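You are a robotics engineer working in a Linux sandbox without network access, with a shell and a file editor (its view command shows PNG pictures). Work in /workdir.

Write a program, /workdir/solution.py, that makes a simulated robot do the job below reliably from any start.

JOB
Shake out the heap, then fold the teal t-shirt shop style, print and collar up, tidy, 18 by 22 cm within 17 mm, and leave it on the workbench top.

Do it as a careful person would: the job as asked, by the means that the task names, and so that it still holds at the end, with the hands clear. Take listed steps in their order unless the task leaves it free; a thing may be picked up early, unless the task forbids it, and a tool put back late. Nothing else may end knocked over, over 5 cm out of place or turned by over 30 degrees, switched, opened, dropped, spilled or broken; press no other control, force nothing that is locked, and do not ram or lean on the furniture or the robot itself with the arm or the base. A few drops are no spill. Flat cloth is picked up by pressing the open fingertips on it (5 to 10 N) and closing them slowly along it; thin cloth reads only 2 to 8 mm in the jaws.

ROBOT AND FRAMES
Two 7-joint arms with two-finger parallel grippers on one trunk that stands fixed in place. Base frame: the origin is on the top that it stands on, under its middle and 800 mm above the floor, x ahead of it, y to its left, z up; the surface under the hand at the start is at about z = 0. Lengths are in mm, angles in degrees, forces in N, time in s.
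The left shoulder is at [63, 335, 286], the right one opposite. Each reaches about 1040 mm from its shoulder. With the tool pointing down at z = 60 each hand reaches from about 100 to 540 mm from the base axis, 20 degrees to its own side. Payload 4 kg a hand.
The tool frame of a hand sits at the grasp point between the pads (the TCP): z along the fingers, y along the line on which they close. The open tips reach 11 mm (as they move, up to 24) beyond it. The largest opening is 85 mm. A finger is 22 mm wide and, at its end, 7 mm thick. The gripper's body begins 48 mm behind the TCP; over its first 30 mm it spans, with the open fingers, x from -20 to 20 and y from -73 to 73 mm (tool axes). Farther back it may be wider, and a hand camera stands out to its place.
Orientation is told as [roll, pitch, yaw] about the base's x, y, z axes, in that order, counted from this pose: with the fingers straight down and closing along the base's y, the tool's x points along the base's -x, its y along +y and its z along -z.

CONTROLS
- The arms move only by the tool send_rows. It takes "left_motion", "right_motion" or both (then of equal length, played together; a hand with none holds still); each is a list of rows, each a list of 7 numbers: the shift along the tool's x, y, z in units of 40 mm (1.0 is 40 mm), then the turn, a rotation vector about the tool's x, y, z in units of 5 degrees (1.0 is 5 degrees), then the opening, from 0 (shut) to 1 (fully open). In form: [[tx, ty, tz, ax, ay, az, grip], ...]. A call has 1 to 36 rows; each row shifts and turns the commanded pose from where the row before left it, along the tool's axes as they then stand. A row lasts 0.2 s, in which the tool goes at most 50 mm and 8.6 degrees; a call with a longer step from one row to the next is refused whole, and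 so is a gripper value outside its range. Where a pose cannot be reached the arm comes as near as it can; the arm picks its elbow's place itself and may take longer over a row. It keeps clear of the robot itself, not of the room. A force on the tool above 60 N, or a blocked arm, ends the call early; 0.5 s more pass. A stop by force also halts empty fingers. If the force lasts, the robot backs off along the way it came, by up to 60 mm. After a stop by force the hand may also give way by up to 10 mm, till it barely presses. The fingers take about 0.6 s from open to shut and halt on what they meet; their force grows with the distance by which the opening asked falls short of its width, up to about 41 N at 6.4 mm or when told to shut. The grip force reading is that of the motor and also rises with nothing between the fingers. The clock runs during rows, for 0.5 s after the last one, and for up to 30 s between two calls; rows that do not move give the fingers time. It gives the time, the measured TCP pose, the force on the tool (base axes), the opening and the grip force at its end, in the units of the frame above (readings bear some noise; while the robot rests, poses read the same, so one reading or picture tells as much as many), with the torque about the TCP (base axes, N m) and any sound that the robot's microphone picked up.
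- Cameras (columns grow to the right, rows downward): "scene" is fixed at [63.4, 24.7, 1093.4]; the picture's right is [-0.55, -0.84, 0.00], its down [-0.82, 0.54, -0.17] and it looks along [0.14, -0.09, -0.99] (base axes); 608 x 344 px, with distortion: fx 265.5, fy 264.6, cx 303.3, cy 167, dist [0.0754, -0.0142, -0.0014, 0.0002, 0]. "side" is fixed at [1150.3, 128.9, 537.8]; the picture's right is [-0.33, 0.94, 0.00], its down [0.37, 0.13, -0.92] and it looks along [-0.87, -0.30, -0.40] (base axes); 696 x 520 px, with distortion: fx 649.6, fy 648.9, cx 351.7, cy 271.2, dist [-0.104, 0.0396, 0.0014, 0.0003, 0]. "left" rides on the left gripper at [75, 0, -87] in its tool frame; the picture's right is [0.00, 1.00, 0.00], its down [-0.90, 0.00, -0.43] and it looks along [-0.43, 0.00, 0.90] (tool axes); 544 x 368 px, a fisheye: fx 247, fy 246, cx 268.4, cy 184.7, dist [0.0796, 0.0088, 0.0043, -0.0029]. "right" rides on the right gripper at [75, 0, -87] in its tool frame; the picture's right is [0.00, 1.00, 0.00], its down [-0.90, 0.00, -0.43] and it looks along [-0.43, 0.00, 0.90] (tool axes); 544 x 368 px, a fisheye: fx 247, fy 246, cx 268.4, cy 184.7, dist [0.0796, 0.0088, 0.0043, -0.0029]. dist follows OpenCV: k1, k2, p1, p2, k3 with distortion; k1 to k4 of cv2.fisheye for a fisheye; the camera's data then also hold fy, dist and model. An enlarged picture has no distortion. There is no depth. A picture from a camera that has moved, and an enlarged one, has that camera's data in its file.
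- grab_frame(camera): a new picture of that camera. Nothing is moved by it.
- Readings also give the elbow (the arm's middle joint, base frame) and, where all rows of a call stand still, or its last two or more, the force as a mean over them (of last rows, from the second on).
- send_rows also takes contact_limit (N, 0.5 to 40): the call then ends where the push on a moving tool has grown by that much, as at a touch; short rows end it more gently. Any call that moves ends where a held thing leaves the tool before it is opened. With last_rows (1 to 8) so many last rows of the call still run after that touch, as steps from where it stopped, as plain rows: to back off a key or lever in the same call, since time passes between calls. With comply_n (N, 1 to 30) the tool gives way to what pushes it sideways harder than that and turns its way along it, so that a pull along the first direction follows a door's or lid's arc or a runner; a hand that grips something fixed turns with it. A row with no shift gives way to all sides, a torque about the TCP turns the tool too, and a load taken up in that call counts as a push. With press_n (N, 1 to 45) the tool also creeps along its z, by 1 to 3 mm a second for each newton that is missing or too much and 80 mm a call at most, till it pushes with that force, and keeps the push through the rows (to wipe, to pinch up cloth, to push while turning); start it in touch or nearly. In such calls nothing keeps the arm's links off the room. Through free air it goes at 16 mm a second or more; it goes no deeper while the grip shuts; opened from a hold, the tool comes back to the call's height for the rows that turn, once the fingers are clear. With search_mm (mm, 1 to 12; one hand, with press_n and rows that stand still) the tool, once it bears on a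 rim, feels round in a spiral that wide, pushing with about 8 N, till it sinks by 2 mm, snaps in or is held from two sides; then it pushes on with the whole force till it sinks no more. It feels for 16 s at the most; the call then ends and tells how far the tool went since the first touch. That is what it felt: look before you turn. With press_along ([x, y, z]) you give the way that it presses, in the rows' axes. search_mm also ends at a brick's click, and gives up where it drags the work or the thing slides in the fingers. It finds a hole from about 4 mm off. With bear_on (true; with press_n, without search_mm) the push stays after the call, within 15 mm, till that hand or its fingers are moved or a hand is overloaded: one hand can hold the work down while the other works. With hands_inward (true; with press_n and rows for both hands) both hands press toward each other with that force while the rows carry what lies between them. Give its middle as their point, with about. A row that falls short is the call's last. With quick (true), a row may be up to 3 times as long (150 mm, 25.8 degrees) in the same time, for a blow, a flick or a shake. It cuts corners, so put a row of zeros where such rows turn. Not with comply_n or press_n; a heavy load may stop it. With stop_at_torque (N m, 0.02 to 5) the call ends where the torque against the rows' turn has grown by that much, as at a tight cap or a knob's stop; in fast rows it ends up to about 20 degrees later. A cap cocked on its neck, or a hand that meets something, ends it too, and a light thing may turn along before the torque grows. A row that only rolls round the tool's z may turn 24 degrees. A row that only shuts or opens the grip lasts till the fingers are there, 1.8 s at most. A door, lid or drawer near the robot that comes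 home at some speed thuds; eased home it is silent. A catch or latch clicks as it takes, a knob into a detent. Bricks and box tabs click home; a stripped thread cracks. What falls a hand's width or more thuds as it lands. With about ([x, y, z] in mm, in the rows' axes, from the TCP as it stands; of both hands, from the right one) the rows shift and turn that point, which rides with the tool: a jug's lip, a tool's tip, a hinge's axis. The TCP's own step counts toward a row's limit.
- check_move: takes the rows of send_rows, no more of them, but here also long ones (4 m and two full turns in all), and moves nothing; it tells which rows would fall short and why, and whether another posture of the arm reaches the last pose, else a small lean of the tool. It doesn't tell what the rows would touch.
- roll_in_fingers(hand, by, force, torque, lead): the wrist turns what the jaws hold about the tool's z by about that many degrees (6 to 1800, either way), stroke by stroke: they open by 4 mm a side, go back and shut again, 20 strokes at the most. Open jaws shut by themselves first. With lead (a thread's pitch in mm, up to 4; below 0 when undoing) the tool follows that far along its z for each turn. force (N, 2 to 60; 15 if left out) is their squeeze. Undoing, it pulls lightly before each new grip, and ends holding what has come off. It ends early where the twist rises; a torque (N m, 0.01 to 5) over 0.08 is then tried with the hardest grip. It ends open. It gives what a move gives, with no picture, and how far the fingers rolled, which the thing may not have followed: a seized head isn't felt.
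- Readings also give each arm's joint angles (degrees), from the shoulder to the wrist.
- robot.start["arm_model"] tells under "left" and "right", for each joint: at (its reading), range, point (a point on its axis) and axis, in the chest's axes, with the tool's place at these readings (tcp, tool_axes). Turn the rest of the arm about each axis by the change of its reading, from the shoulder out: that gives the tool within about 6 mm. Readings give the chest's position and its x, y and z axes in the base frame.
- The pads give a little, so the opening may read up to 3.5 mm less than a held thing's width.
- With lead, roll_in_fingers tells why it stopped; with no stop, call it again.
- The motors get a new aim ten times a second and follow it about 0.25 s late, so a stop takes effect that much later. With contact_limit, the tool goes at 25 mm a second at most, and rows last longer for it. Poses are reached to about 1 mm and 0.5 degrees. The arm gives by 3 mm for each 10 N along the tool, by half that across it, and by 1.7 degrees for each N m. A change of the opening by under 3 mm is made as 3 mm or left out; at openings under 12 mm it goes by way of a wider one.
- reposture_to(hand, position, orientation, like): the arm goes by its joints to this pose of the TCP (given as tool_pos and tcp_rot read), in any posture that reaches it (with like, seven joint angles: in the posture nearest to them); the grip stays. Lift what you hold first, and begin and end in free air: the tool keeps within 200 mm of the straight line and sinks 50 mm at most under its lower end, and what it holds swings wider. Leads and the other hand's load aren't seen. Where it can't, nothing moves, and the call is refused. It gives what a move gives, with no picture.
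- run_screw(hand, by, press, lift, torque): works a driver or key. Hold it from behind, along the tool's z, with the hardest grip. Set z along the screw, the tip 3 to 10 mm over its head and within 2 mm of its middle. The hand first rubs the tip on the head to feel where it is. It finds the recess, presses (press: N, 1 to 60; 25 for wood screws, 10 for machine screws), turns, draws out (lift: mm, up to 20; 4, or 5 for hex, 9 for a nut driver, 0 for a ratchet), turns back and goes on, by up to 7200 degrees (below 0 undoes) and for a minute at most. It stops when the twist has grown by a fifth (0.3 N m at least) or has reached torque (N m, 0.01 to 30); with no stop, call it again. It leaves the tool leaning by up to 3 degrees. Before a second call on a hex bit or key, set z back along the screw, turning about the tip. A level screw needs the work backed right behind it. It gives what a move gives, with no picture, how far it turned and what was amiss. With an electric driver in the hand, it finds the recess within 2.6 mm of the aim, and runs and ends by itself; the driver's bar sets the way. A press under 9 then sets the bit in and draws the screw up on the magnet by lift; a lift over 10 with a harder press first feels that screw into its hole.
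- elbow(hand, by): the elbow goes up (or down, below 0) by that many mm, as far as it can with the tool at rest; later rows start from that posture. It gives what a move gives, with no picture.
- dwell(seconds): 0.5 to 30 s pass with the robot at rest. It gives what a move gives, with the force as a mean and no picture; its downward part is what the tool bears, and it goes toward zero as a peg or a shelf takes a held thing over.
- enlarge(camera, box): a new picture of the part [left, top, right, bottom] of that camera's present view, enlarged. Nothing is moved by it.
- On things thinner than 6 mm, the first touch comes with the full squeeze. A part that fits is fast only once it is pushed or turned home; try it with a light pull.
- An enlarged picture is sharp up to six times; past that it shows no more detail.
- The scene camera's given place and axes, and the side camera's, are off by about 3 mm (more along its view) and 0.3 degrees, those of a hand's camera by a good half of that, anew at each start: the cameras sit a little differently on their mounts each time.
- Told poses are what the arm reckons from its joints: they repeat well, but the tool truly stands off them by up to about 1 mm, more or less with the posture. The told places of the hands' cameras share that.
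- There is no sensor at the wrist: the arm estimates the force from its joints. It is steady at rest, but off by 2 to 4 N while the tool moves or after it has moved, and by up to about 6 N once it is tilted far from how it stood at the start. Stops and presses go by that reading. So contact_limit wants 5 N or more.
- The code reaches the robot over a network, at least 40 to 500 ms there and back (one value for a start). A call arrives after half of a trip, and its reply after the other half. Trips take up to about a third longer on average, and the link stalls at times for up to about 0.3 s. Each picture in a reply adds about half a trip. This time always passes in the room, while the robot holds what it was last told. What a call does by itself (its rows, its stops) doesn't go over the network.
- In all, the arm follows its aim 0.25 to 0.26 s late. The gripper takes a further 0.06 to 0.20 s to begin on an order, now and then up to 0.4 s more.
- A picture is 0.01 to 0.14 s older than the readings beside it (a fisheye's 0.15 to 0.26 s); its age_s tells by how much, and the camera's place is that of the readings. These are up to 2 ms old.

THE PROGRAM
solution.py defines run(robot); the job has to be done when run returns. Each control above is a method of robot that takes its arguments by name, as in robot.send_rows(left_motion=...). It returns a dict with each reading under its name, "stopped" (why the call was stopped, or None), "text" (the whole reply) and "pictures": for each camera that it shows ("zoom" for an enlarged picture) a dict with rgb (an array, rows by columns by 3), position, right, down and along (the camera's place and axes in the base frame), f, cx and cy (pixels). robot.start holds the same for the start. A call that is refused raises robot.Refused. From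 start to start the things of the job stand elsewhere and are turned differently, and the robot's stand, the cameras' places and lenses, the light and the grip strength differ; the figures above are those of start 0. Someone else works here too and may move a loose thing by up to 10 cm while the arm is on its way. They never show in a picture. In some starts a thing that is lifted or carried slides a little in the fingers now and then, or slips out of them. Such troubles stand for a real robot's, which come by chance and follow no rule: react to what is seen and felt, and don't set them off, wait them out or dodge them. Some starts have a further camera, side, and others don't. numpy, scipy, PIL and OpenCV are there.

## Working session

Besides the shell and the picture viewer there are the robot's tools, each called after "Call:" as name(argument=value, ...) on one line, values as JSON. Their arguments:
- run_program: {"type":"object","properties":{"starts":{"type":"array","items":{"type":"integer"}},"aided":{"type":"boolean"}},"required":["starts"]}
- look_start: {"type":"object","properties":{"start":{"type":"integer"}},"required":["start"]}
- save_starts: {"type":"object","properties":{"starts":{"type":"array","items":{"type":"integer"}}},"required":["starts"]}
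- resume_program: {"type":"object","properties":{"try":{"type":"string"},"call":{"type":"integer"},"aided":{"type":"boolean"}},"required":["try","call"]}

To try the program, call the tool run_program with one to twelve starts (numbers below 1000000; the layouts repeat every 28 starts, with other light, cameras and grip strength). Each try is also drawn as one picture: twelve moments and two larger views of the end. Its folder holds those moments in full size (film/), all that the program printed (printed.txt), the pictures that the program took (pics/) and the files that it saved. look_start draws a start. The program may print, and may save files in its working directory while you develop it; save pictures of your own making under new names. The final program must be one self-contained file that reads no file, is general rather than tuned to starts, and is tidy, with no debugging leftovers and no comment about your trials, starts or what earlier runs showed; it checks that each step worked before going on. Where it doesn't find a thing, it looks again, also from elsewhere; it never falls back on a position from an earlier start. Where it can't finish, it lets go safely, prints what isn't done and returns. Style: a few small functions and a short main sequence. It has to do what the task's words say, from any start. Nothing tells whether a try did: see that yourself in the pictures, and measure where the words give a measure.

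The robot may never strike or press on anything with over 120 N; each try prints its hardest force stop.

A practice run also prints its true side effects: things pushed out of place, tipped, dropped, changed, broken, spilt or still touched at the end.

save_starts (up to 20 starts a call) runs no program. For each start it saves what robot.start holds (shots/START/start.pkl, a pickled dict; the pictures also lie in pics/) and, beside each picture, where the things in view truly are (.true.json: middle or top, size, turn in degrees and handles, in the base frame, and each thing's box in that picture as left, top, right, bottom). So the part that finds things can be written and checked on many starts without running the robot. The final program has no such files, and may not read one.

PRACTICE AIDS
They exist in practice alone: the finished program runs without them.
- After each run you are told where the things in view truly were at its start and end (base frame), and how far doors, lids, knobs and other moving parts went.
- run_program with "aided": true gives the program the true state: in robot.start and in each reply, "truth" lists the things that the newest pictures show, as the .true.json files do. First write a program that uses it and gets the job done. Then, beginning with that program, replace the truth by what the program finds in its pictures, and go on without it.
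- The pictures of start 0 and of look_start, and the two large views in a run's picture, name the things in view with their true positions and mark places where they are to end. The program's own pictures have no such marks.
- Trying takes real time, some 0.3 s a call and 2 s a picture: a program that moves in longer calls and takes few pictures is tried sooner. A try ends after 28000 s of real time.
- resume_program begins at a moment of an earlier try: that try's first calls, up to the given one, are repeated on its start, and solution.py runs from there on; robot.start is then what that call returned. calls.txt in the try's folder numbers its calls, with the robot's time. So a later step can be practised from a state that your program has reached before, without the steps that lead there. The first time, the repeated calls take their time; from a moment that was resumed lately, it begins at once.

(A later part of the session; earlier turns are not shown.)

```bash
cd /workdir && sed -n 450,900p solution.py
```

```text
    half = np.array(half, float)
    return np.vstack([half, half[::-1] * [-1, 1]])


COLLAR, HEM, SIDE = 13.0, -418.0, 155.0
INSET, TIP_INSET = 26.0, 32.0    # how far inside an edge or a tip the cloth is held
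OUTLINE = both_sides([(10, -3), (30, 0), (52, COLLAR), (62, 4), (143, -34), (200, -72), (249, -115),
                      (189, -187), (SIDE, -170), (SIDE, HEM)])
RIM = along(OUTLINE, 6)
BODY = RIM[np.where(RIM[:, 1] > -190, np.abs(RIM[:, 0]) < 120, True)]
HEM_END, SHOULDERS = RIM[RIM[:, 1] < -300], RIM[RIM[:, 1] > -60]
CUFF = RIM[(RIM[:, 0] > 150) & (RIM[:, 1] > -215)] - OUTLINE[6]
PRINT = np.mgrid[-56:57:4, -212:-95:4].reshape(2, -1).T
COVER = np.vstack([along(OUTLINE, 50), np.mgrid[-90:91:60, -360:-59:60].reshape(2, -1).T])


class Sight:
    """The shirt's silhouette on the bench. The scene camera counts only where no hand's camera sees."""

    def __init__(self, view, middle):
        self.view, self.grid = view, Grid(middle, 1020, 2)
        teal, seen, light = np.zeros((3, self.grid.count, self.grid.count), np.float32)
        for rgb, clear, close in view.layers(self.grid, 4):
            weight = clear * (1.0 if close else 0.01)
            cloth = largest_part(bridge(is_teal(rgb), 5), 4)
            teal, seen, light = teal + weight * cloth, seen + weight, light + weight * rgb[..., 0]
        self.take(largest_part(bridge(teal > 0.6 * seen, 4)))
        if self.area:
            self.seen, self.hidden = seen > 0, (seen[grow(self.mask, 4) & ~self.mask] < 1).mean()
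            light /= seen + 1e-6
            self.printed = grow(self.mask, -2) & (light > 1.8 * np.median(light[self.mask]))

    def take(self, mask):
        self.mask, self.area = mask, mask.sum() * self.grid.cell ** 2
        self.depth = cv2.GaussianBlur(depth_in(mask), (0, 0), 1) * self.grid.cell
        if self.area:
            self.middle = self.grid.xy[mask].mean(0)
            self.rim = self.grid.xy[mask & ~grow(mask, -1)]
            self.hull = cv2.convexHull(self.rim.astype(np.float32))[:, 0].astype(float)

    def depth_at(self, xy):
        cells = self.grid.cells(xy).astype(np.float32).reshape(1, -1, 2)
        return cv2.remap(self.depth, cells, None, cv2.INTER_LINEAR, borderMode=cv2.BORDER_REPLICATE)[0]

    def shows_print(self):
        return self.printed.sum() * self.grid.cell ** 2 > 4000

    def print_offset(self, frame):
        """How far to the side the print lies in a frame."""
        return abs(np.percentile(within(frame, self.grid.xy[self.printed])[:, 0], [3, 97]).mean())

    def collar_slant(self, frame):
        """How much farther one peak of the folded shirt's collar reaches than the other."""
        x, y = within(frame, self.rim).T
        return abs(y[x < -20].min() - y[x > 20].min())

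    def shaded(self):
        """The share of the plain cloth that lies in the shade of wrinkles."""
        shares = []
        for rgb, clear, close in self.view.layers(self.grid, 20):
            red, green = (cv2.GaussianBlur(rgb[..., i].astype(np.float32), (0, 0), 1.5) for i in (0, 1))
            plain = grow(self.mask & clear & is_teal(rgb) & (red < 1.35 * np.median(red[self.mask])), -4)
            if close and plain.sum() > 1000:
                shares.append((green[plain] < 0.77 * np.median(green[plain])).mean())
        return np.mean(shares or 0)

    def face_up(self, frame):
        return self.grid.read(self.printed, place(frame, PRINT)).mean() > 0.035

    def fit(self, angles=range(0, 360, 4)):
        """The frame, at about one of some angles, in which most of the shirt's outline lies on the silhouette's edge."""
        fits = [least_squares(lambda f: self.depth_at(place(f, RIM)), frame, loss="arctan", f_scale=7,
                              jac=self.slopes, max_nfev=25) for frame in self.guesses(angles)]
        return min(fits, key=lambda fit: fit.cost).x

    def slopes(self, frame):
        steps = np.diag([1, 1, 0.3])
        return np.stack([(self.depth_at(place(frame + d, RIM)) - self.depth_at(place(frame - d, RIM)))
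                         / (2 * d.sum()) for d in steps], -1)

    def guesses(self, angles):
        coarse = cv2.GaussianBlur(self.mask.astype(np.float32), (0, 0), 4)[::3, ::3]
        edges = 0.004 * coarse - cv2.Laplacian(coarse, -1)
        centre, found = np.array([0, HEM / 2]), []
        for angle in angles:
            turned = place(np.array([0.0, 0.0, angle]), np.vstack([OUTLINE, (0, 0)]) - centre)
            stencil = np.zeros((101, 101), np.float32)
            cv2.fillPoly(stencil, [np.rint(turned[:-1] / (3 * self.grid.cell) + 50).astype(np.int32)], 1)
            _, score, _, cell = cv2.minMaxLoc(cv2.filter2D(edges, -1, stencil, borderType=cv2.BORDER_CONSTANT))
            found.append((score, *(self.grid.place(3 * np.array(cell)) + turned[-1]), angle))
        return np.array(sorted(found, reverse=True))[:8, 1:]

    def matches(self, frame, points):
        """The share of some outline points that lie on the silhouette's edge. A few may be out of sight."""
        points = place(frame, points)
        seen = self.grid.read(self.seen, points)
        return (seen & (np.abs(self.depth_at(points)) < 11)).sum() / max(seen.sum(), 0.85 * len(seen))

    def edge(self, frame, mark):
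        """The place to pinch the rim near a mark (a point and the way outward there)."""
        point, outward = place(frame, mark[:1])[0], place(frame * (0, 0, 1), mark[1:])[0]
        offsets = self.rim - point
        score = offsets @ outward - (offsets @ across(outward)) ** 2 / 40 - 3 * over(norm(offsets) - 60)
        return self.rim[np.argmax(score)] - INSET * outward

    def bounds(self, frame, y=0, reach=np.inf):
        """The silhouette's lowest and highest x and y in a frame; if so wanted, of its part near some y."""
        rim = within(frame, self.rim)
        offsets = np.abs(rim[:, 1] - y)
        rim = rim[offsets <= offsets.min() + reach]
        return np.array([rim.min(0), rim.max(0)])

    def squared(self, frame):
        """The frame, near a given one, along the sides of the silhouette's rectangle."""
        down, right = np.gradient(cv2.GaussianBlur(self.depth, (0, 0), 3))
        normals = (right + 1j * down)[np.abs(self.depth) < 3]
        angle = frame[2] + wrap(np.angle((normals ** 4).sum(), deg=True) / 4 - frame[2], 90)
        low, high = self.bounds(np.array([0, 0, angle]))
        return np.append(place(np.array([0, 0, angle]), [((low[0] + high[0]) / 2, high[1] - COLLAR)])[0], angle)

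    def tip(self, point):
        """A place to pinch the tip of cloth at a point of the rim, and the way that the tip points."""
        near = self.grid.xy[self.mask & (norm(self.grid.xy - point) < 45)]
        outward = unit(point - near.mean(0))
        return point - TIP_INSET * outward, outward

    def tips(self):
        """Corners of the silhouette, each with how blunt it is."""
        cover = cv2.GaussianBlur(self.mask.astype(np.float32), (0, 0), 20 / self.grid.cell)
        corners, found = self.hull, []
        while len(corners):
            blunt = self.grid.read(cover, corners)
            found.append((corners[np.argmin(blunt)], blunt.min()))
            corners = corners[norm(corners - found[-1][0]) > 50]
        return found

    def cuff_likeness(self, point):
        """How well a sleeve's outline fits the rim at a tip, less how well a hem corner's two straight edges do."""
        def shares(outline):
            return (np.abs(self.grid.read(self.depth, place(frames, outline))) < 7).mean(-1)

        frames = np.mgrid[-8:9:4, -8:9:4, :360:3].reshape(3, -1).T + np.append(point, 0)
        edges = shares([(x, 0) for x in range(30, 191, 10)])
        second_edge = edges[np.abs(wrap(frames[:, 2] - frames[np.argmax(edges), 2])) > 20].max()
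        return max(shares(CUFF).max(), shares(CUFF * (-1, 1)).max()) - second_edge

    def corners(self, frame, near, reach):
        """How to pinch the silhouette's corners near a point of a frame and near its mirror image, if both are there."""
        found = []
        for point in place(frame, near * np.array([(1, 1), (-1, 1)])):
            corner, blunt = min(self.tips(), key=lambda tip: norm(tip[0] - point) + 300 * tip[1])
            if norm(corner - point) > reach or blunt > 0.42:
                return None
            found.append(self.tip(corner))
        return found

    def ends(self):
        """The two points of the silhouette that lie farthest apart."""
        distance = norm(self.hull[:, None] - self.hull)
        return self.hull[list(np.unravel_index(np.argmax(distance), distance.shape))]


# ---------------------------------------------------------------- paths, in the cloth's frame

WIDTH, LENGTH, TOLERANCE = 180.0, 220.0, 17.0
OFF_CENTRE = 23.0    # how far from the middle the print may end
CREASE = 84.0    # where the sides are folded; the last fold widens the shirt a little
STRIP, HANG = 480.0, 540.0    # the shirt's length when it hangs from a tip, and the hand's height then
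SIDE_BENDS, TOP_BEND = (17.0, 3.0), 22.0    # cloth that a fold's bend takes up
SLACK = 15.0    # how far a pinch moves before the cloth follows it
MIRROR = np.array([-1, 1])

# Marks: places on the outline, each with the way outward there.
SLEEVE = np.array([(245, -112), (1, 0)])
HEM_CORNER = np.array([(SIDE, HEM), (0.71, -0.71)])
HEM_SIDE = np.array([(SIDE, HEM + 20), (1, 0)])
SHOULDER = np.array([(80, -4), (0.42, 0.91)])


def grips_at(*marks):
    return np.array([point - TIP_INSET * outward for point, outward in marks])


def laying(grips, shape):
    """Both hands' paths from where the cloth hangs from two grips to where it lies drawn out."""
    onward = across(unit(grips[0] - grips[1]))
    onward *= np.sign((grips[0] - shape.mean(0)) @ onward)
    length = grips[0] @ onward - (shape @ onward).min()
    behind = np.array([length + 30, length - 20, 0.72 * length, 0.48 * length, 0.24 * length, 0])
    return at(grips[:, None] - behind[:, None] * onward, np.maximum(behind, 10))


def skirting(frames, paths):
    """Two paths placed in a frame, with the hands drawn together where one of them passes the mast."""
    paths = [place(frames, path) for path in paths]
    span = unit((paths[0] - paths[1])[..., :2])
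    for path, inward in zip(paths, (-span, span)):
        clear, past = ((path[..., :2] * way).sum(-1) for way in (inward, across(inward)))
        path[..., :2] += inward * ((clear > 0) * over(np.sqrt(over(125 ** 2 - past ** 2)) - clear))[..., None]
    return paths


def turning(start, end, aside=0, twist=0):
    """Both hands' paths between two pairs of places, as if they held a bar, and the bar's turn up to the end.

    On a detour the bar swerves aside and twists.
    """
    share = np.linspace(0, 1, 6)[1:, None]
    bulge = np.sin(np.pi * share)
    first, last = (pair[0][..., None, :] - pair[1][..., None, :] for pair in (start, end))
    turns = wrap(heading(last) - heading(first)) * share[:, 0] + twist * bulge[:, 0]
    span = (1 - share) * norm(first[..., :2])[..., None] + share * norm(last[..., :2])[..., None]
    half = at(span * toward(heading(first) + turns), 0) / 2
    begin, finish = ((pair[0] + pair[1])[..., None, :] / 2 for pair in (start, end))
    middle = begin + share * (finish - begin) + at(aside * bulge * across(unit((finish - begin)[..., :2])), 0)
    return (middle + half)[..., :-1, :], (middle - half)[..., :-1, :], turns


def arc(start, end, landing, pull=0):
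    """A fold's path from a pinch to its landing. A pull first draws the whole shirt outward, away from the landing."""
    outward, angles = unit(np.subtract(start, end)), np.linspace(0.5, np.pi, 7)
    pulled, end = start + (pull and pull + SLACK) * outward, end + pull * outward
    share = (1 - np.cos(angles)) / 2
    heights = 0.42 * norm(end - pulled) * np.sin(angles) + landing * share
    return np.vstack([at(start, 0), at(pulled, 14), at(pulled + share[:, None] * (end - pulled), heights)])


def side_fold(grips, creases, pull=0):
    """The paths that fold a side over, held at its sleeve and near its hem. The creases are the fold's x there."""
    return [arc((x, y), (2 * crease - x + np.sign(crease) * bend, y), landing, pull)
            for (x, y), crease, bend, landing in zip(grips, creases, SIDE_BENDS, (16, 12))]


def plain_side_fold(side, pull=0):
    return side_fold(np.array([(188, -112), (SIDE - INSET, HEM + 25)]) * (side, 1), [side * CREASE] * 2, pull)


def dragging(side, by, crease=CREASE):
    """The paths that draw the shirt along the bench by the side that has been folded."""
    return [at(np.linspace((side * (crease - INSET), y), (side * (crease - INSET + SLACK + by), y), 9), [0] + [12] * 8)
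            for y in (-80, HEM + 40)]


def top_fold(grips):
    """The paths that turn the collar's end over onto the hem, and draw it taut as it lands."""
    paths = np.array([arc((x, y), (x, 2 * (COLLAR - LENGTH) - y - TOP_BEND), 22) for x, y in grips])
    paths[:, -1, 1] -= SLACK
    return paths


PLAIN_TOP_FOLD = top_fold([(66, -27), (-66, -27)])
HEM_GRIPS = grips_at(HEM_CORNER, HEM_CORNER * MIRROR)
SPREAD_HEM = np.array([(132, -260), (-132, -260)])    # where these lie once the shirt has been laid down by its cuffs

# The room that the shirt takes: laid down by two far corners; flat, less the edges that may bunch up;
# at its edges and where its shoulders sweep as they land; and with its sides folded.
SPREAD = np.vstack([along(both_sides([(235, 0), (190, -260), (90, -310)]), 50),
                    np.mgrid[-150:151:75, -225:-74:75].reshape(2, -1).T])
FLAT = np.clip(COVER, (-210, HEM), 210) * np.where(COVER[:, 1:] < -190, (0.6, 1), 1)
SWEPT = np.vstack([both_sides([(30, 45), (90, 40), (150, 25), (190, -10)]), along(OUTLINE[8:12], 12)])
BAND = along(both_sides([(CREASE, COLLAR), (CREASE, HEM - 30)]), 60)


# ---------------------------------------------------------------- choosing places

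LIMIT = 380    # the highest cost of a step that is still tried
FOLDS_LIMIT, NO_ROOM = 1500, 2700    # the highest cost of all folds together, and of a place for them
WORSE = 800    # how much more than the best place another one may cost
PULLS = (1, 0), (1, 90), (-1, 90)
DRAG = 250    # the cost of the extra step that draws the half folded shirt aside
DETOURS = list(itertools.product((0, -70, 70), (0, -60, 60)))
POST = np.array([-35.0, 0.0])    # the mast, seen from above, where it passes the wrists
LEANS = np.mgrid[-30:61:15, 0:29:14].reshape(2, -1).T    # outward, and with the wrist to the arm's own side
SIDE_LEANS = np.linspace(-35, 35, len(LEANS))[:, None]    # of a pinch, in which both fingertips touch the bench


def other(hand):
    return HANDS[1 - HANDS.index(hand)]


def keep_off(distance, least):
    return 20 * over(least - 15 - distance) + 7 * over(least - distance) + 0.5 * over(least + 50 - distance)


def lean_cost(lean, height):
    return lean * np.where(height < 100, 0.6, 0.2) + 5 * over(lean - 32 - height / 4) + 15 * over(lean - 42 - height / 4)


def clash(a, b):
    """The cost of two arms' nearness. Each is given by its camera and its joints."""
    (camera_a, arm_a), (camera_b, arm_b) = ((links[..., :2, :], links[..., 1:, :]) for links in (a, b))
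    return keep_off(np.minimum.reduce([apart(arm_a, arm_b), apart(camera_a, arm_b) + 48, apart(camera_b, arm_a) + 48,
                                       apart(camera_a, camera_b) + 55]), 125)


def steadiest(costs, leans):
    """One of some leans for each point of a path: the cheapest, where each change of the lean has a cost too."""
    totals, sources = costs[0], []
    for cost, before, after in zip(costs[1:], leans, leans[1:]):
        steps = totals + 0.4 * norm(after[:, None] - before)
        totals, sources = cost + steps.min(1), [steps.argmin(1), *sources]
    return list(itertools.accumulate(sources, lambda pick, source: source[pick], initial=totals.argmin()))[::-1]


class Planner:
    """Costs, roughly in mm of shortfall, of places for the hands and the cloth.

    Rough costs see the arms from above; they pick the few places for which the arms' links are worked out.
    """

    def __init__(self, arms, bench):
        self.arms, self.bench, self.sites = arms, bench, None
        self.foot = {h: np.array([at(shoulder, 0), shoulder]) for h, shoulder in arms.shoulder.items()}
        radius, height, lean = np.meshgrid(np.arange(5, 1500, 10), np.arange(0, 640, 20), np.arange(-35, 71, 5),
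                                           indexing="ij")
        shoulder, ahead = arms.shoulder["left"], np.array([1.0, 0.0])
        strain = arm_links(shoulder, at(shoulder[:2] + radius[..., None] * ahead, height), lean[..., None] * ahead)[1]
        self.table = (3 * strain + lean_cost(np.abs(lean), height)).min(-1)

    def extent(self, hand, tips):
        """How far out the arm reaches, seen from above: near its base the wrist lies beyond the fingers."""
        offset = (tips - self.arms.shoulder[hand])[..., :2]
        return self.arms.shoulder[hand][:2] + unit(offset) * np.maximum(norm(offset), 275)[..., None]

    def tight(self, hand, tips):
        """The cost of places for the fingers: near things on the bench, the robot's feet or the bench's rim."""
        room, free, inland = (self.bench.read(name, tips) for name in ("room", "free", "inland"))
        low = (3 * over(48 - np.where(tips[..., 2] <= 10, room, free)) + 0.7 * over(80 - free) + 0.2 * over(60 - inland)
               + keep_off(norm(tips[..., :2]), 115))
        share = np.clip((140 - tips[..., 2]) / 80, 0, 1)
        return (share * low + (1 - share) * 4 * over(40 - inland) + 20 * over(-inland) * (tips[..., 2] == 0)
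                + keep_off(norm((tips - self.arms.shoulder[hand])[..., :2]), 150)
                + 8 * over(np.abs(self.arms.bearing(hand, tips)) - 135))

    def effort(self, hand, tips):
        """The rough cost of places for one hand."""
        shoulder, extent = self.arms.shoulder[hand], self.extent(hand, tips)
        radius = np.minimum(norm((tips - shoulder)[..., :2]), 1490)
        mast, base = (gap(post, shoulder, extent) for post in (POST, self.arms.shoulder[other(hand)]))
        return (self.table[(radius / 10).astype(int), np.rint(tips[..., 2] / 20).astype(int)] + self.tight(hand, tips)
                + keep_off(mast, 110) + keep_off(base, 135) + 4 * over(-50 - self.bench.read("aloft", extent)))

    def crowding(self, left, right):
        """The rough cost of the arms' nearness to each other."""
        a, b = (self.arms.shoulder[h][:2] for h in HANDS)
        left, right = self.extent("left", left), self.extent("right", right)

        def parted(p, q, start, end):
            return ((p - start) * across(end - start)).sum(-1) * ((q - start) * across(end - start)).sum(-1) < 0

        distance = np.minimum(gap(left, b, right), gap(right, a, left))
        return 7 * over(140 - np.where(parted(a, left, b, right) & parted(b, right, a, left), -distance, distance))

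    def posture(self, hand, p, yawed=True):
        """An arm's camera and joints at poses, and the cost of these. Their yaws may be left open."""
        tips, leans, foot = p[..., :3], p[..., 4:6], self.foot[other(hand)]
        links, strain = arm_links(self.arms.shoulder[hand], tips, leans)
        cost = (4 * strain + 15 * over(strain - 20) + lean_cost(norm(leans), tips[..., 2]) + self.tight(hand, tips)
                + keep_off(apart(links, MAST), 105) + keep_off(apart(links, foot), 125)
                + 4 * over(-90 - self.bench.read("aloft", links[..., 1, :])))
        low, high = self.arms.yaw_range(hand, links, leans)
        links = np.concatenate([links[..., :1, :] - at(yawed * 80 * toward(p[..., None, 3]), 0), links], -2)
        if yawed:
            twist, knuckles = np.maximum(low - p[..., 3], p[..., 3] - high), 65 * toward(p[..., 3] + 90)
            free = np.minimum(*(self.bench.read("free", tips[..., :2] + side * knuckles) for side in (1, -1)))
            cost += 0.15 * over(twist + 60) + np.where(tips[..., 2] == 0, 8, 2) * over(twist)
            cost += np.where(tips[..., 2] < 40, 4 * over(25 - free) + 0.5 * over(50 - free), 0)
            cost += sum(3 * over(90 - apart(links[..., :2, :], post)) for post in (MAST, *self.foot.values()))
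        return links, cost

    def square_yaw(self, hand, path, beside):
        """The yaw that closes along a path: with the camera away from the other hand, if the last joint allows."""
        yaw, away = (heading(p[..., i, :] - path[..., 1, :])[..., None] for p, i in ((path, -1), (beside, 1)))
        yaw, middles = away + wrap(yaw + 90 - away, 180), self.arms.bearing(hand, path) + 180
        yaw += 180 * (np.abs(wrap(yaw - middles)).max(-1, keepdims=True) > 145)
        return middles[..., :1] + wrap(yaw - middles[..., :1])

    def leaning(self, paths, square=False, steady=False):
        """The costs along a path for each hand, and the poses in which the hands keep clear of each other.

        A square pinch at a path's start closes along the path, so the hand can only lean to the side there.
        """
        options, each = [], np.arange(paths[0].size // 3)
        for hand, path, beside in zip(HANDS, paths, paths[::-1]):
            shoulder = self.arms.shoulder[hand]
            outward = unit((path - shoulder)[..., None, :2])
            leans = LEANS[:, :1] * outward - np.sign(shoulder[1]) * LEANS[:, 1:] * across(outward)
            yaw = self.square_yaw(hand, path, beside) if square else np.zeros(1)
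            if square:
                leans[..., 0, :, :] = SIDE_LEANS * toward(yaw)
            poses = pose(path[..., None, :], yaw[..., None], leans).reshape(len(each), -1, 7)
            options.append((poses, *self.posture(hand, poses, square)))
        poses, links, costs = zip(*options)
        picks = [cost.argmin(1) for cost in costs]
        for i in (0, 1, 0):
            fixed = each, picks[1 - i]
            total = costs[i] + costs[1 - i][fixed][:, None] + clash(links[i], links[1 - i][fixed][:, None])
            picks[i] = steadiest(total, poses[i][..., 4:6]) if steady else total.argmin(1)
        return total.min(1).reshape(paths[0].shape[:-1]), [p[each, pick] for p, pick in zip(poses, picks)]

    def paths(self, left, right, rough=False, square=False):
        """The cost of one path for each hand: its worst point, and a little of the rest."""
        if rough:
            cost = 0.5 * (self.effort("left", left) + self.effort("right", right)) + 0.1 * self.crowding(left, right)
        else:
            cost = self.leaning((left, right), square)[0] + 0.05 * self.crowding(left, right)
        return cost.max(-1) + 0.3 * cost.mean(-1)

    def folding(self, frames, paths, rough=False):
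        """The costs of a fold's two paths in a frame: with the left hand on the first, and on the second."""
        paths = [place(frames, path[[0, 1, 3, 5, 6, -1]]) for path in paths]
        costs = np.array([self.paths(*order, rough, square=True) for order in (paths, paths[::-1])])
        return costs + 4 * over(costs - LIMIT) + 3 * over(40 - self.bench.read("free", sum(paths)[..., 1, :] / 2))

    def finishing(self, frames, side, pull, rough=False):
        """The cost of what is left once the shirt has been pulled to one side and that side has been folded."""
        frames = at(place(frames, [(side * pull, 0)])[..., 0, :], frames[..., 2])
        return (0.3 * pull + self.cramped(place(frames, BAND), 30)
                + sum(self.folding(frames, fold, rough).min(0) for fold in (plain_side_fold(-side), PLAIN_TOP_FOLD)))

    def dragged(self, frames, side, by):
        """The cost of what is left once one side has been folded, if the shirt is then drawn to that side."""
        return DRAG + self.folding(frames, dragging(side, by)).min(0) + self.finishing(frames, side, by)

    def cramped(self, points, margin=15):
        """The cost of cloth that lies at some points: worst against the robot or a thing, milder over the bench's rim."""
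        posts = np.min([norm(points - post[:2]) for post in (MAST[0], *self.arms.shoulder.values())], 0)
        short = over(margin - self.bench.read("room", points))
        return (2 * short.max(-1) + 5 * short.mean(-1) + 10 * over(72 - posts.min(-1)) + 40 * over(58 - posts.min(-1))
                + 10 * over(-self.bench.read("free", points).min(-1)))

    def places(self, shape, cost, margin=15, count=300):
        """Good frames for cloth of some shape, several at each angle, with their costs."""
        spots = self.bench.spots(0, 4)
        spots, found = spots[norm(spots - (250, 0)) < 800], []
        for angle in np.arange(-180, 180, 7.5):
            cramped = self.cramped(place(at(spots, angle), shape), margin)
            free = np.argsort(cramped)[:(cramped < 2 * cramped.min() + 700).sum()]
            frames = at(spots[free], angle)
            rough = cramped[free] + cost(frames, True)
            found += [(rough[i] + 15 * rank, *frames[i]) for rank, i in enumerate(np.argsort(rough)[:20])]
        frames = np.array(sorted(found))[:count, 1:]
        return frames, self.cramped(place(frames, shape), margin) + cost(frames, False)

    def site(self, frames, rough=False):
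        """The cost of all that is done to the flat shirt in a frame. Its edge may lean on the mast's foot."""
        swept = place(frames, SWEPT)
        touching = (8 * over(72 - norm(swept))).max(-1) + (25 * over(-self.bench.read("free", swept)) * (norm(swept) > 100)).max(-1)
        costs = [self.folding(frames, plain_side_fold(side, pull), rough).min(0) + self.finishing(frames, side, pull, rough)
                 for side, pull in PULLS[:1 if rough else None]]
        if not rough and np.min(costs) > 2 * DRAG:
```

```bash
cd /workdir && sed -n 900,1429p solution.py
```

```text
        if not rough and np.min(costs) > 2 * DRAG:
            costs += [self.folding(frames, plain_side_fold(side)).min(0) + self.dragged(frames, side, 65) for side in (1, -1)]
        return touching + np.min(costs, 0)

    def fold_places(self):
        """The frames in which the flat shirt can best be folded, with their costs."""
        if self.sites is None:
            frames, costs = self.places(FLAT, self.site, count=220)
            frames = frames[np.argsort(costs)]
            shifted = place(frames[:12], [(-16, 0), (-8, 0), (8, 0), (16, 0)])
            self.sites = np.vstack([frames[:70], *at(shifted, frames[:12, 2:])])
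        sites, costs = self.sites, self.cramped(place(self.sites, FLAT)) + self.site(self.sites)
        if costs.min() > NO_ROOM:
            self.sites = None
        return sites[np.argsort(costs)], np.sort(costs)

    def leads(self, held, ends, detours=DETOURS):
        """The best ways to carry the cloth from two places to two ends: each hand's path, the turn, and what it costs."""
        options, costs = [], []
        for aside, twist in detours:
            left, right, turns = turning(at(held, 200), ends, aside, twist)
            brushing = 3 * over(30 - self.bench.read("free", np.linspace(left, right, 5))).max((0, -1))
            options.append((left, right, turns, brushing + 0.2 * abs(aside) + 0.3 * abs(twist) + 0.15 * np.abs(turns[..., -1])))
            costs.append(options[-1][-1] + self.paths(left, right, rough=True))
        best = np.argmin(costs, 0)
        return [np.array(part)[(best, *np.indices(best.shape))] for part in zip(*options)]

    def lay(self, frames, paths, held=None, rough=False):
        """The cost of taking cloth that is held at two places to two paths in a frame, and along them."""
        ways, carrying = skirting(frames, [path[[0, 2, 4, 5]] for path in paths]), 0
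        if held is not None:
            *leads, _, carrying = self.leads(held, [way[..., 0, :] for way in ways], DETOURS[:1 if rough else None])
            ways = [np.concatenate(parts, -2) for parts in zip(leads, ways)]
        return self.paths(*ways, rough) + carrying

    def hem_lay(self, held, step, frames, folding):
        """The best of some frames in which to lay the shirt by its hem, with what the lay and the folds there cost."""
        costs = self.lay(frames, laying(HEM_GRIPS[::step], COVER), held)
        best = np.argmin(costs + 6 * over(costs - LIMIT) + folding)
        return frames[best], costs[best], folding[best]

    def sleeve_hand(self):
        """The hand that had best hold the shirt's own left side."""
        sites = self.fold_places()
        left, right = (sum(self.hem_lay(None, step, *sites)[1:]) for step in (-1, 1))
        return "left" if left < right else "right"

    def strip(self, hand, start, head_hand):
        """Where one hand hangs and shakes the shirt, and the frame in which it then draws it out."""
        def cost(frames, rough):
            ends = {h: place(frames, [(0, 0 if h == head_hand else 30 - STRIP, 0)]) for h in HANDS}
            drawing = self.effort(hand, place(frames, [(0, -STRIP, 300), (0, -STRIP / 2, 160), (0, 0, 0)])).max(-1)
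            return (self.paths(*ends.values(), rough) + drawing + 0.1 * self.crowding(*ends.values())[..., 0]
                    + 0.05 * norm(ends[other(head_hand)][..., 0, :2] - start))

        frames, costs = self.places([(0, y) for y in np.linspace(-STRIP, -60, 6)], cost, 110)
        frame = frames[np.argmin(costs)]
        tail, behind = place(frame, [(0, -STRIP), (0, -STRIP - 80)])
        spots = self.bench.spots(0)
        ways = np.concatenate([np.linspace(end, spots, 7, axis=1)[:, 1:] for end in (start, tail)], 1)
        costs = (self.effort(hand, at(spots, HANG)) + self.effort(hand, at(ways, 300)).max(-1)
                 + self.cramped(ways, 100) + 0.1 * norm(spots - start) + 0.3 * norm(spots - behind))
        return spots[np.argmin(costs)], frame

    def grip(self, hand, way, outward, turns=0, beside=None, square=False, tilt=0):
        """A way of poses with its yaws, and its first lean, chosen for a pinch. The other hand's way may lie beside it."""
        swivel, lean = (grid.ravel() for grid in np.meshgrid(np.arange(-90, 91, 10), np.arange(-35, 36, 3.5)))
        middle = self.arms.bearing(hand, way[0]) + 180
        yaw = middle + wrap(heading(outward) + np.array([[90], [-90]]) + swivel - middle)
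        ways = pose(way[:, :3], yaw[..., None] + turns, way[:, 4:6])
        ways[..., 0, 4:6] = lean[:, None] * toward(yaw) - tilt * outward
        links, costs = self.posture(hand, ways)
        if beside is not None:
            costs += clash(links, self.posture(other(hand), beside)[0])
        costs -= costs.min((0, 1))
        cost = costs[..., 0] + costs[..., 1:].max(-1, initial=0) + 0.8 * np.abs(swivel) + square * 8 * over(np.abs(swivel) - 15)
        return ways[np.unravel_index(np.argmin(cost), cost.shape)]

    def ways(self, paths, outwards, turns=0, square=False, tilt=0):
        """The poses of both hands along paths that begin with a pinch."""
        ways = self.leaning(paths, square, steady=True)[1]
        for i in (0, 1, 0):
            ways[i] = self.grip(HANDS[i], ways[i], outwards[i], turns, ways[1 - i], square, tilt)
        return dict(zip(HANDS, ways))

    def viewpoints(self, target, turn):
        """Poses from which the hands' cameras see a place, for the hands that can get there."""
        offsets = np.vstack([r * toward(np.arange(turn, turn + 360, 20)) for r in (100, 170, 240, 310, 380)])
        tips = np.vstack([at(target + offsets, z) for z in (330, 380, 430)])
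        leans = unit(target - tips[:, :2]) * np.degrees(np.arctan(norm(target - tips[:, :2]) / tips[:, 2]))[:, None]
        plain = 0.5 * (430 - tips[:, 2]) + 2 * over(norm(leans) - 22) + 0.3 * over(-self.bench.read("room", tips) - 60)
        costs = {}
        for hand in HANDS:
            shoulder = self.arms.shoulder[hand]
            links, strain = arm_links(shoulder, tips, leans)
            wrists = links[:, 1]
            clear = np.minimum(gap(POST, shoulder, wrists), gap(POST, wrists, tips))
            costs[hand] = (plain + 10 * strain + 5 * over(185 - clear) + 0.02 * norm((tips - shoulder)[:, :2])
                           + 5 * over(230 - gap(self.arms.shoulder[other(hand)], wrists, tips))
                           + 4 * over(-80 - self.bench.read("aloft", wrists)))
        both = (costs["left"][:, None] + costs["right"] + 4 * self.crowding(tips[:, None], tips)
                + 3 * over(280 - norm(tips[:, None, :2] - tips[:, :2])))
        picks = dict(zip(HANDS, np.unravel_index(np.argmin(both), both.shape)))
        if both.min() > 260:
            hand = min(HANDS, key=lambda h: costs[h].min())
            picks = {hand: np.argmin(costs[hand])}
        poses = {}
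        for hand, i in picks.items():
            middle = self.arms.bearing(hand, tips[i]) + 180
            twist = wrap(heading(leans[i]) + 180 - middle)
            poses[hand] = pose(tips[i], middle + (twist if abs(twist) < 150 else wrap(twist, 180)), leans[i], OPEN)
        return poses

    def parking(self, hand, busy):
        """A resting pose clear of the places that the other hand goes to."""
        shoulder = self.arms.shoulder[hand]
        spots = at(shoulder[:2] + 330 * toward(np.sign(shoulder[1]) * np.arange(-50, 101, 10)), 330)[:, None]
        clear = np.minimum(gap(spots, self.arms.shoulder[other(hand)], busy), gap(busy, shoulder, spots)).min(-1)
        costs = (3 * over(280 - clear) + 0.4 * over(-self.bench.read("room", spots[:, 0]))
                 + 10 * over(-self.bench.read("aloft", spots[:, 0])) + 0.05 * norm(spots[:, 0] - self.arms.now(hand)[:3]))
        spot = spots[np.argmin(costs), 0]
        return self.arms.reach(hand, spot, self.arms.bearing(hand, spot) + 180)


# ---------------------------------------------------------------- handling the cloth

PRESS = 2.6    # how far below their first touch the closing fingers aim
STACK_TILT = 4.0    # lowers the outer finger to the bench beside the edge of several layers
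RELEASE = (1, 1, 18), (2, 4, 36), (4, 8, 36), (30, 28, 36), (30, 130, 36)    # onward, upward, opening


def shortening(opening):
    """How far the fingertips draw back as they open."""
    return 13.3 * (opening / OPEN) ** 2.8


class Worker:
    def __init__(self, robot):
        self.robot, self.arms, self.bench = robot, Arms(robot), Bench()
        self.planner = Planner(self.arms, self.bench)
        self.cloth = None    # where the shirt lies
        self.held = []    # where it was last let go
        self.tried = []    # where steps have failed

    def travel(self, goals, busy=None):
        """Takes empty hands to their goals. A hand without one is parked clear of the other's places."""
        arms, planner = self.arms, self.planner
        busy = np.array([p[:3] for p in goals.values()]) if busy is None else busy
        goals = {h: goals[h] if h in goals else planner.parking(h, busy) for h in HANDS}
        first, second = sorted(HANDS, key=lambda h: planner.crowding(
            *(goals[h][:3] if each == h else arms.now(each)[:3] for each in HANDS)))
        if not arms.swing(first, goals[first]):
            arms.swing(second, planner.parking(second, np.linspace(arms.now(first), goals[first], 5)[:, :3]))
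            if not arms.swing(first, goals[first]):
                arms.circle(first, goals[first])
        if not arms.swing(second, goals[second]):
            arms.circle(second, goals[second])

    def view_of(self, target, turn=0):
        goals = self.planner.viewpoints(target, turn)
        self.travel(goals)
        self.arms.follow({h: [p] for h, p in goals.items()})
        return View([self.robot.grab_frame(camera=c)["pictures"][c] for c in ("scene", *goals)], self.arms.bodies())

    def survey(self):
        """Finds the shirt and maps the bare bench around it and between the arms."""
        pictures = self.robot.start["pictures"]
        first = View([pictures[c] for c in ("scene", *HANDS)], self.arms.bodies())
        self.cloth = self.bench.find_cloth(first)
        if self.cloth is not None:
            self.bench.add(first, self.cloth)
        second = self.view_of(np.array([280.0, 0.0]))
        self.cloth = self.bench.find_cloth(second) if self.cloth is None else self.cloth
        sight = self.look()
        self.bench.add(second, self.cloth)
        return sight

    def look(self):
        for attempt, elsewhere in enumerate([(300, 0), (400, 450), (400, -450), (100, 750), (100, -750), (300, 0)]):
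            with contextlib.suppress(Trouble):
                view = self.view_of(np.array(elsewhere, float) if self.cloth is None else self.cloth, 7 * attempt)
                self.cloth = self.bench.find_cloth(view)
                sight = None if self.cloth is None else Sight(view, self.cloth)
                if sight and sight.area > 12000 and sight.hidden < 0.08 + 0.1 * attempt:
                    self.cloth = sight.middle
                    self.bench.add(view, self.cloth)
                    return sight
        raise Unfinished("the shirt is not to be seen")

    def worn(self, spots):
        """A cost that keeps the hands from places where a step has failed."""
        return sum((3 * over(60 - norm(spots[..., :2] - before)) for before in self.tried), 0 * spots[..., 0])

    def reaching(self, corners):
        """The cost of pinching two corners, the first with the left hand."""
        spots = at([spot for spot, _ in corners], 0)
        return self.planner.paths(*spots[:, None]) + 0.05 * self.planner.crowding(*spots) + self.worn(spots).max()

    def pinch(self, ways, outwards, height=18):
        """Presses the open fingertips on the cloth where the ways begin, and closes them along it.

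        The finger that stands farther in stays in its place, so that the cloth is not drawn along.
        """
        arms, starts, inward, touch = self.arms, {}, {}, {}
        for (hand, way), outward in zip(ways.items(), outwards):
            closing = toward(way[0, 3] + 90)
            inward[hand] = at(-closing * (outward @ closing) / 2, 0)
            starts[hand] = way[0] + pose(-PINCH * inward[hand], 0, opening=PINCH)
            self.tried.append(way[0, :2])
        self.travel({h: arms.reach(h, at(p, 150), p[3], p[4:6], PINCH) for h, p in starts.items()},
                    np.vstack([*ways.values()])[:, :3])
        arms.follow({h: [*(arms.reach(h, at(p, z), p[3], p[4:6], PINCH) for z in (110, 85, 62)),
                         *(p + pose(UP * z, 0) for z in (44, 30, height))] for h, p in starts.items()})
        for hand, p in starts.items():
            if not arms.follow({hand: [p - pose(UP * 14, 0)]}, step=5, contact_limit=6):
                raise Trouble("the fingers did not meet the bench")
            touch[hand] = arms.now(hand)
        openings = np.append(np.linspace(PINCH, 0, 9)[1:], 0)
        rises = shortening(PINCH) - shortening(openings) - PRESS
        arms.follow({h: p + pose(np.outer(PINCH - openings, inward[h]) + np.outer(rises, UP), 0, opening=openings - PINCH)
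                     for h, p in touch.items()})
        if not all(arms.holds(h) for h in ways):
            raise Trouble("the fingers closed on nothing")
        del self.tried[-len(ways):]

    def carry(self, ways, part=slice(None), **options):
        """Takes the hands along a part of their ways, leaning them further where the arms' reach needs it."""
        return self.arms.follow({h: [self.arms.reach(h, p[:3], p[3], p[4:6]) for p in way[part]]
                                 for h, way in ways.items()}, **options)

    def set_down(self, ways, first, step):
        """Takes the hands to the ends of their ways and lets go."""
        self.carry(ways, slice(first, None), step=step)
        self.release(list(ways), unit(sum(way[-1, :2] - way[-3, :2] for way in ways.values())))
        self.held = [way[-1, :2] for way in ways.values()]

    def release(self, hands, onward):
        """Opens the fingers, slips them off the cloth's edge and lifts them."""
        ways = {}
        for hand in hands:
            p = self.arms.now(hand)
            rise = 0.4 * np.abs(p[4:6] @ toward(p[3] + 90))
            ways[hand] = [self.arms.reach(hand, p[:3] + at(onward[:2] * ahead, up + rise), p[3], p[4:6], opening)
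                          for ahead, up, opening in RELEASE]
        with contextlib.suppress(Trouble):
            self.arms.follow(ways, step=30)

    def shake(self, hands, stroke, times):
        down = {h: np.append(self.arms.tool(h)[1].T @ (-stroke * UP / 40), [0, 0, 0, 0]) for h in hands}
        stopped = self.arms.send({h: [row.tolist(), (-row).tolist()] * times for h, row in down.items()}, quick=True)
        if stopped:
            raise Trouble(stopped)

    def let_go(self, hand):
        p = self.arms.now(hand)
        with contextlib.suppress(Trouble):
            self.arms.follow({hand: [self.arms.reach(hand, at(p, z), p[3], p[4:6], PINCH)
                                     for z in (p[2] + 2, p[2] + 4, p[2] + 6, max(p[2] + 8, 200))]})

    def put_down(self):
        """Lets go of whatever is held, low over the bare bench, and lifts the hands."""
        arms = self.arms
        first, last = sorted(HANDS, key=lambda h: (arms.holds(h), self.bench.read("room", arms.now(h))))
        self.let_go(first)
        p = arms.now(last)
        if arms.holds(last) and p[2] > 100:
            spots = self.bench.spots(60)
            costs = self.planner.effort(last, at(spots, 100)) + 0.3 * norm(spots - p[:2]) + 2 * over(150 - self.bench.read("room", spots))
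            self.cloth = spots[np.argmin(costs)]
            above, low = (arms.reach(last, at(self.cloth, z)) for z in (max(p[2], 300), 90))
            arms.swing(first, self.planner.parking(first, np.linspace(p, above, 5)[:, :3]))
            try:
                arms.follow({last: [above, low]})
            except Trouble:
                arms.swing(last, low)
        self.let_go(last)

    def shake_out(self, sight, tips):
        """Lifts the shirt by one of some tips, shakes it, and draws it out."""
        arms, planner = self.arms, self.planner

        def cost(choice):
            hand, point, own = choice
            spot = at(sight.tip(point)[0], 0)
            again = any(norm(spot[:2] - before) < 70 for before in self.held)
            return planner.effort(hand, spot) + 600 * own - 0.3 * norm(point - sight.middle) + 400 * again + self.worn(spot)

        hand, point, _ = min(((h, *tip) for h in HANDS for tip in tips), key=cost)
        spot, outward = sight.tip(point)
        hang, frame = planner.strip(hand, spot, planner.sleeve_hand())
        tail, head = place(frame, [(0, -STRIP), (0, 0)])
        onward = unit(head - tail)
        path = np.array([at(spot, 0), at(spot, 200), at(hang, HANG), at(tail + 50 * onward, STRIP - 30),
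                         at(tail + 250 * onward, 240), at(head, 10)])
        if norm(hang - tail) > 200:
            path[3:5, 2] = 250, 150
        bearings = arms.bearing(hand, path)
        first = planner.grip(hand, pose(path, 0), outward, bearings - bearings[0])
        way = {hand: pose(path, planner.grip(hand, first[-1:], onward)[0, 3] + bearings - bearings[-1])}
        way[hand][:2], way[hand][2, 3] = first[:2], bearings[2] + 180
        self.pinch(way, [outward], 24)
        self.carry(way, slice(1, 3))
        arms.raise_elbows()
        self.shake([hand], 70, 3)
        self.set_down(way, 3, 36)
        self.cloth = (head + tail) / 2

    def stretch(self, ways, first):
        """Draws the hands apart till the cloth is taut, and widens the rest of their ways to suit."""
        arms, span = self.arms, ways["left"][first, :3] - ways["right"][first, :3]
        away = {"left": pose(unit(span), 0), "right": pose(-unit(span), 0)}
        self.carry({h: way + 70 * away[h] for h, way in ways.items()}, [first], step=8, contact_limit=5)
        for hand in HANDS:
            ways[hand][first:] += away[hand] * (norm(arms.now("left")[:2] - arms.now("right")[:2]) - 16 - norm(span)) / 2

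    def lay(self, corners, paths, frame, stretch=False):
        """Lifts the shirt by two corners, shakes it, and lays it down along two paths in a frame."""
        spots, outwards = zip(*corners)
        laid = skirting(frame, paths)
        *leads, turns, _ = self.planner.leads(spots, [path[0] for path in laid])
        turns = np.pad(np.append([0, 0], turns), (0, len(laid[0]) - 1), "edge")
        ways = self.planner.ways([np.vstack([at(spot, 0), at(spot, 120), *parts]) for spot, *parts in zip(spots, leads, laid)],
                                 outwards, turns)
        self.tried.append(frame[:2])
        self.pinch(ways, outwards)
        self.carry(ways, slice(1, 7))
        self.arms.raise_elbows()
        if stretch:
            self.stretch(ways, 6)
            self.carry(ways, [6])
        self.shake(HANDS, 50, 2)
        self.set_down(ways, 7, 35)
        self.tried.pop()
        self.cloth = np.mean([path[-4, :2] for path in laid], 0)

    def lay_best(self, plans):
        """Makes the cheapest of some lays, each given by its cost and its arguments. Tells whether there was one."""
        if plans:
            self.lay(*min(plans, key=lambda plan: plan[0])[1:])
        return bool(plans)

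    def spread(self, corners, known=False):
        """Holds the shirt taut by two far corners, so that it falls open. Tells whether that was in reach.

        If the corners are its own right and left cuff, in that order, it comes to lie on its print.
        Where they are known to be, it has to lie so that the hem can be taken next.
        """
        planner, plans = self.planner, []
        grips = np.array([(1, 0), (-1, 0)]) * min(0.5 * norm(corners[0][0] - corners[1][0]), 200)
        sites, folding = (part[:30] for part in planner.fold_places())
        for step in (1, -1):
            held, reaching = [spot for spot, _ in corners[::step]], self.reaching(corners[::step])
            paths = laying(grips[::step], SPREAD)

            def cost(frames, rough):
                hem = planner.paths(*(place(frames, [(x, y, 0)]) for x, y in SPREAD_HEM[::step]), rough)
                return planner.lay(frames, paths, held, rough) + np.minimum(hem, 250) + self.worn(frames)

            if reaching < LIMIT:
                frames, costs = planner.places(SPREAD, cost, count=120)
                for i in np.argsort(costs)[:min(8, (costs < 1.5 * LIMIT).sum())]:
                    after = sum(planner.hem_lay(place(frames[i], SPREAD_HEM[::step]), step, sites, folding)[1:])
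                    if not known or after < folding[0] + LIMIT + WORSE:
                        plans.append((reaching + costs[i] + 0.5 * after, corners[::step], paths, frames[i], True))
        return self.lay_best(plans)

    def lay_by_hem(self, corners):
        """Lays the shirt out by its hem, where it can be folded. Tells whether that was in reach."""
        plans = []
        sites, folding = self.planner.fold_places()
        for step in (1, -1):
            held, reaching = [spot for spot, _ in corners[::step]], self.reaching(corners[::step])
            frame, carrying, after = self.planner.hem_lay(held, step, sites, folding + self.worn(sites))
            if reaching < LIMIT and carrying < 1.2 * LIMIT and after < min(folding[0] + WORSE, NO_ROOM):
                plans.append((reaching + carrying + after, corners[::step], laying(HEM_GRIPS[::step], COVER), frame))
        return self.lay_best(plans)

    def best_fold(self, frame, folds):
        """The cheapest of some folds, each given with a cost of its own: its whole cost, and each hand's path."""
        plans = []
        for cost, fold in folds:
            paths, costs = [place(frame, path) for path in fold], self.planner.folding(frame, fold)
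            plans.append((cost + costs.min() + sum(self.worn(path[0]) for path in paths), paths[::(1, -1)[costs.argmin()]]))
        cost, paths = min(plans, key=lambda plan: plan[0])
        return cost, paths

    def fold(self, paths, tilt):
        """Pinches the cloth where two paths begin and carries it over along them."""
        outwards = [unit(path[1, :2] - path[-1, :2]) for path in paths]
        outwards = [outward * np.sign(outward @ (path[0, :2] - self.cloth)) for outward, path in zip(outwards, paths)]
        ways = self.planner.ways(paths, outwards, square=True, tilt=tilt)
        self.pinch(ways, outwards)
        self.set_down(ways, 1, 30)
        self.cloth = np.mean([path[-1, :2] for path in paths], 0)


# ---------------------------------------------------------------- the job

LAST_ATTEMPT, TIME_LIMIT = 2000.0, 2600.0    # when the shirt is last shaken out anew, and when the work ends


def lies_ready(worker, sight, frame):
    """Whether the shirt lies flat on its print, with both sleeves out, in a place where it can be folded."""
    low, high = sight.bounds(frame)
    return (sight.matches(frame, BODY) > 0.77 and abs(high[1] - COLLAR) < 15 and min(-low[0], high[0]) > SIDE + 15
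            and not sight.face_up(frame)
            and worker.best_fold(frame, next_folds(worker.planner, sight, frame, 0))[0] < FOLDS_LIMIT)


def tips_to_lift(sight, chance, left_cuff):
    """The silhouette's tips, each with a cost: sharp ones first, and cuffs once the cloth is open enough to tell."""
    return [(point, blunt - 0.7 * (sight.area > 35000) * sight.cuff_likeness(point) + chance * np.random.random()
             - 0.5 * any(norm(point - spot) < 50 for spot, _ in left_cuff)) for point, blunt in sight.tips()]


def open_further(worker, sight, frame, steps):
    """One step toward a flat shirt: by the hem, the cuffs, the ends or one tip. Names the step.

    No step is made thrice in a row, and the longer it takes, the more the choice of a tip is left to chance.
    """
    face_up = sight.face_up(frame)
    hem_flat = sight.area > 85000 and sight.matches(frame, HEM_END) > 0.65
    cuffs_out = sight.area > 70000 and sight.matches(frame, SHOULDERS) > 0.52 or hem_flat and face_up
    hem = hem_flat and steps[-2:] != ["hem"] * 2 and sight.corners(frame, HEM_CORNER[0], 55)
    cuffs = (cuffs_out and sight.corners(frame, SLEEVE[0], 110) or [])[::-1 if face_up else 1]
    by_cuffs = cuffs and steps[-2:] != ["cuffs"] * 2
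    if hem and not (face_up and by_cuffs) and worker.lay_by_hem(hem):
        return "hem"
    if by_cuffs and worker.spread(cuffs, known=True):
        return "cuffs"
    ends = steps[-1:] == ["tip"] and sorted(sight.ends(), key=lambda end: -norm(end - worker.held[0]))
    if ends and norm(ends[0] - ends[1]) > 330 and worker.spread([sight.tip(end) for end in ends]):
        return "ends"
    worker.shake_out(sight, tips_to_lift(sight, min(0.15 * steps.count("tip"), 0.6), cuffs[1:]))
    return "tip"


def flatten(worker, sight):
    """Shakes the shirt out until it lies flat on its print. Gives the last look at it, and its frame."""
    steps = []
    while not lies_ready(worker, sight, frame := sight.fit()):
        if worker.arms.reading["time_s"] > TIME_LIMIT:
            raise Unfinished("the shirt could not be laid flat and folded tidily in time")
        if steps[-5:] == ["tip"] * 5:
            raise Unfinished("both hands reach no place with room to spread the shirt")
        try:
            steps.append(open_further(worker, sight, frame, steps))
        except Trouble as trouble:
            print("Starting a step over:", trouble)
            worker.put_down()
        sight = worker.look()
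    return sight, frame


def find_again(worker, frame):
    """Looks at the shirt during the folds. Gives the look, its frame near a given one, and how many folds it shows."""
    sight = worker.look()
    width, length = np.ptp(sight.bounds(frame), axis=0)
    made = 3 if length < 330 else 2 if width < 250 else 1 if width < 375 else 0
    frame = sight.squared(frame) if made > 1 else sight.fit(frame[2] + np.arange(-16, 17, 4))
    return sight, frame, made


def is_tidy(sight, frame, made):
    """Whether the shirt has the shape that it should have after so many folds."""
    low, high = sight.bounds(frame)
    (width, length), fill = high - low, sight.area / (high - low).prod()
    if made < 2:
        return sight.matches(frame, BODY) > 0.5 and (made == 0 or abs(min(-low[0], high[0]) - CREASE) < OFF_CENTRE)
    if made == 2:
        return abs(width - WIDTH) < TOLERANCE and length > 400 and fill > 0.85
    collar_flat = sight.collar_slant(frame) < min(12, length - (LENGTH - TOLERANCE + 3))
    return (max(abs(width - WIDTH), abs(length - LENGTH)) < TOLERANCE - 2.5 and fill > 0.85 and collar_flat
            and sight.shows_print() and sight.print_offset(frame) < OFF_CENTRE)


def next_folds(planner, sight, frame, made):
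    """Ways to make the next fold, each with a cost: one side onto the back, the other, the collar's end onto the hem."""
    def grips(*marks):
        return within(frame, [sight.edge(frame, mark) for mark in marks])

    if made == 2:
        return [(0, top_fold(grips(SHOULDER, SHOULDER * MIRROR) - (0, 4)))]
    if made == 1:
        side = np.sign(sight.bounds(frame)[:, 0].sum())
        edges = np.array([sight.bounds(frame, y, 30)[int(side < 0), 0] for y in (-110, -370)])
        choices = [(planner.folding(frame, PLAIN_TOP_FOLD).min(), side, edges + side * (2 * CREASE + 2), 0)]
        folds = [(DRAG + planner.finishing(frame, -side, by), dragging(-side, by, abs(edges.mean()))) for by in (35, 50, 65, 80)]
    else:
        choices, folds = [], []
        for side in (1, -1):
            choices += [(planner.finishing(frame, side, pull), side, [side * CREASE] * 2, pull) for pull in (0, 50, 80, 110)]
            choices.append((min(planner.dragged(frame, side, by) for by in (50, 65, 80)), side, [side * CREASE] * 2, 0))
    for cost, side, creases, pull in choices:
        sleeve, hem = grips(SLEEVE * (side, 1), HEM_SIDE * (side, 1))
        folds += [(cost + 1.5 * inward + upward, side_fold([sleeve - (side * inward, 0), hem + (0, upward)], creases, pull))
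                  for inward in np.arange(0, 1 + over(abs(sleeve[0]) - 170), 20) for upward in (0, 25, 50)]
    return folds


def fold_up(worker, sight, frame):
    """Folds the flat shirt, checking each fold. Gives the last look at it, and its size if it came out right."""
    made = 0
    for _ in range(7):
        try:
            worker.fold(worker.best_fold(frame, next_folds(worker.planner, sight, frame, made))[1], STACK_TILT * (made == 2))
        except Trouble as trouble:
            print("Starting a fold over:", trouble)
            worker.put_down()
        sight, frame, made = find_again(worker, frame)
        if not is_tidy(sight, frame, made):
            break
        if made == 3:
            if sight.shaded() > 0.085 + 0.05 * worker.arms.reading["time_s"] / LAST_ATTEMPT:
                break
            return sight, tuple(np.ptp(sight.bounds(frame), axis=0))
    print("The folds did not come out tidy.")
    return sight, None


def run(robot):
    worker = Worker(robot)
    try:
        sight, size = worker.survey(), None
        while size is None and worker.arms.reading["time_s"] < LAST_ATTEMPT:
            sight, size = fold_up(worker, *flatten(worker, sight))
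        print("Folded to %.0f by %.0f mm." % size if size else "Not done: the folds did not come out tidy.")
    except (Trouble, Unfinished) as trouble:
        print("Not done:", trouble)
        worker.put_down()
```

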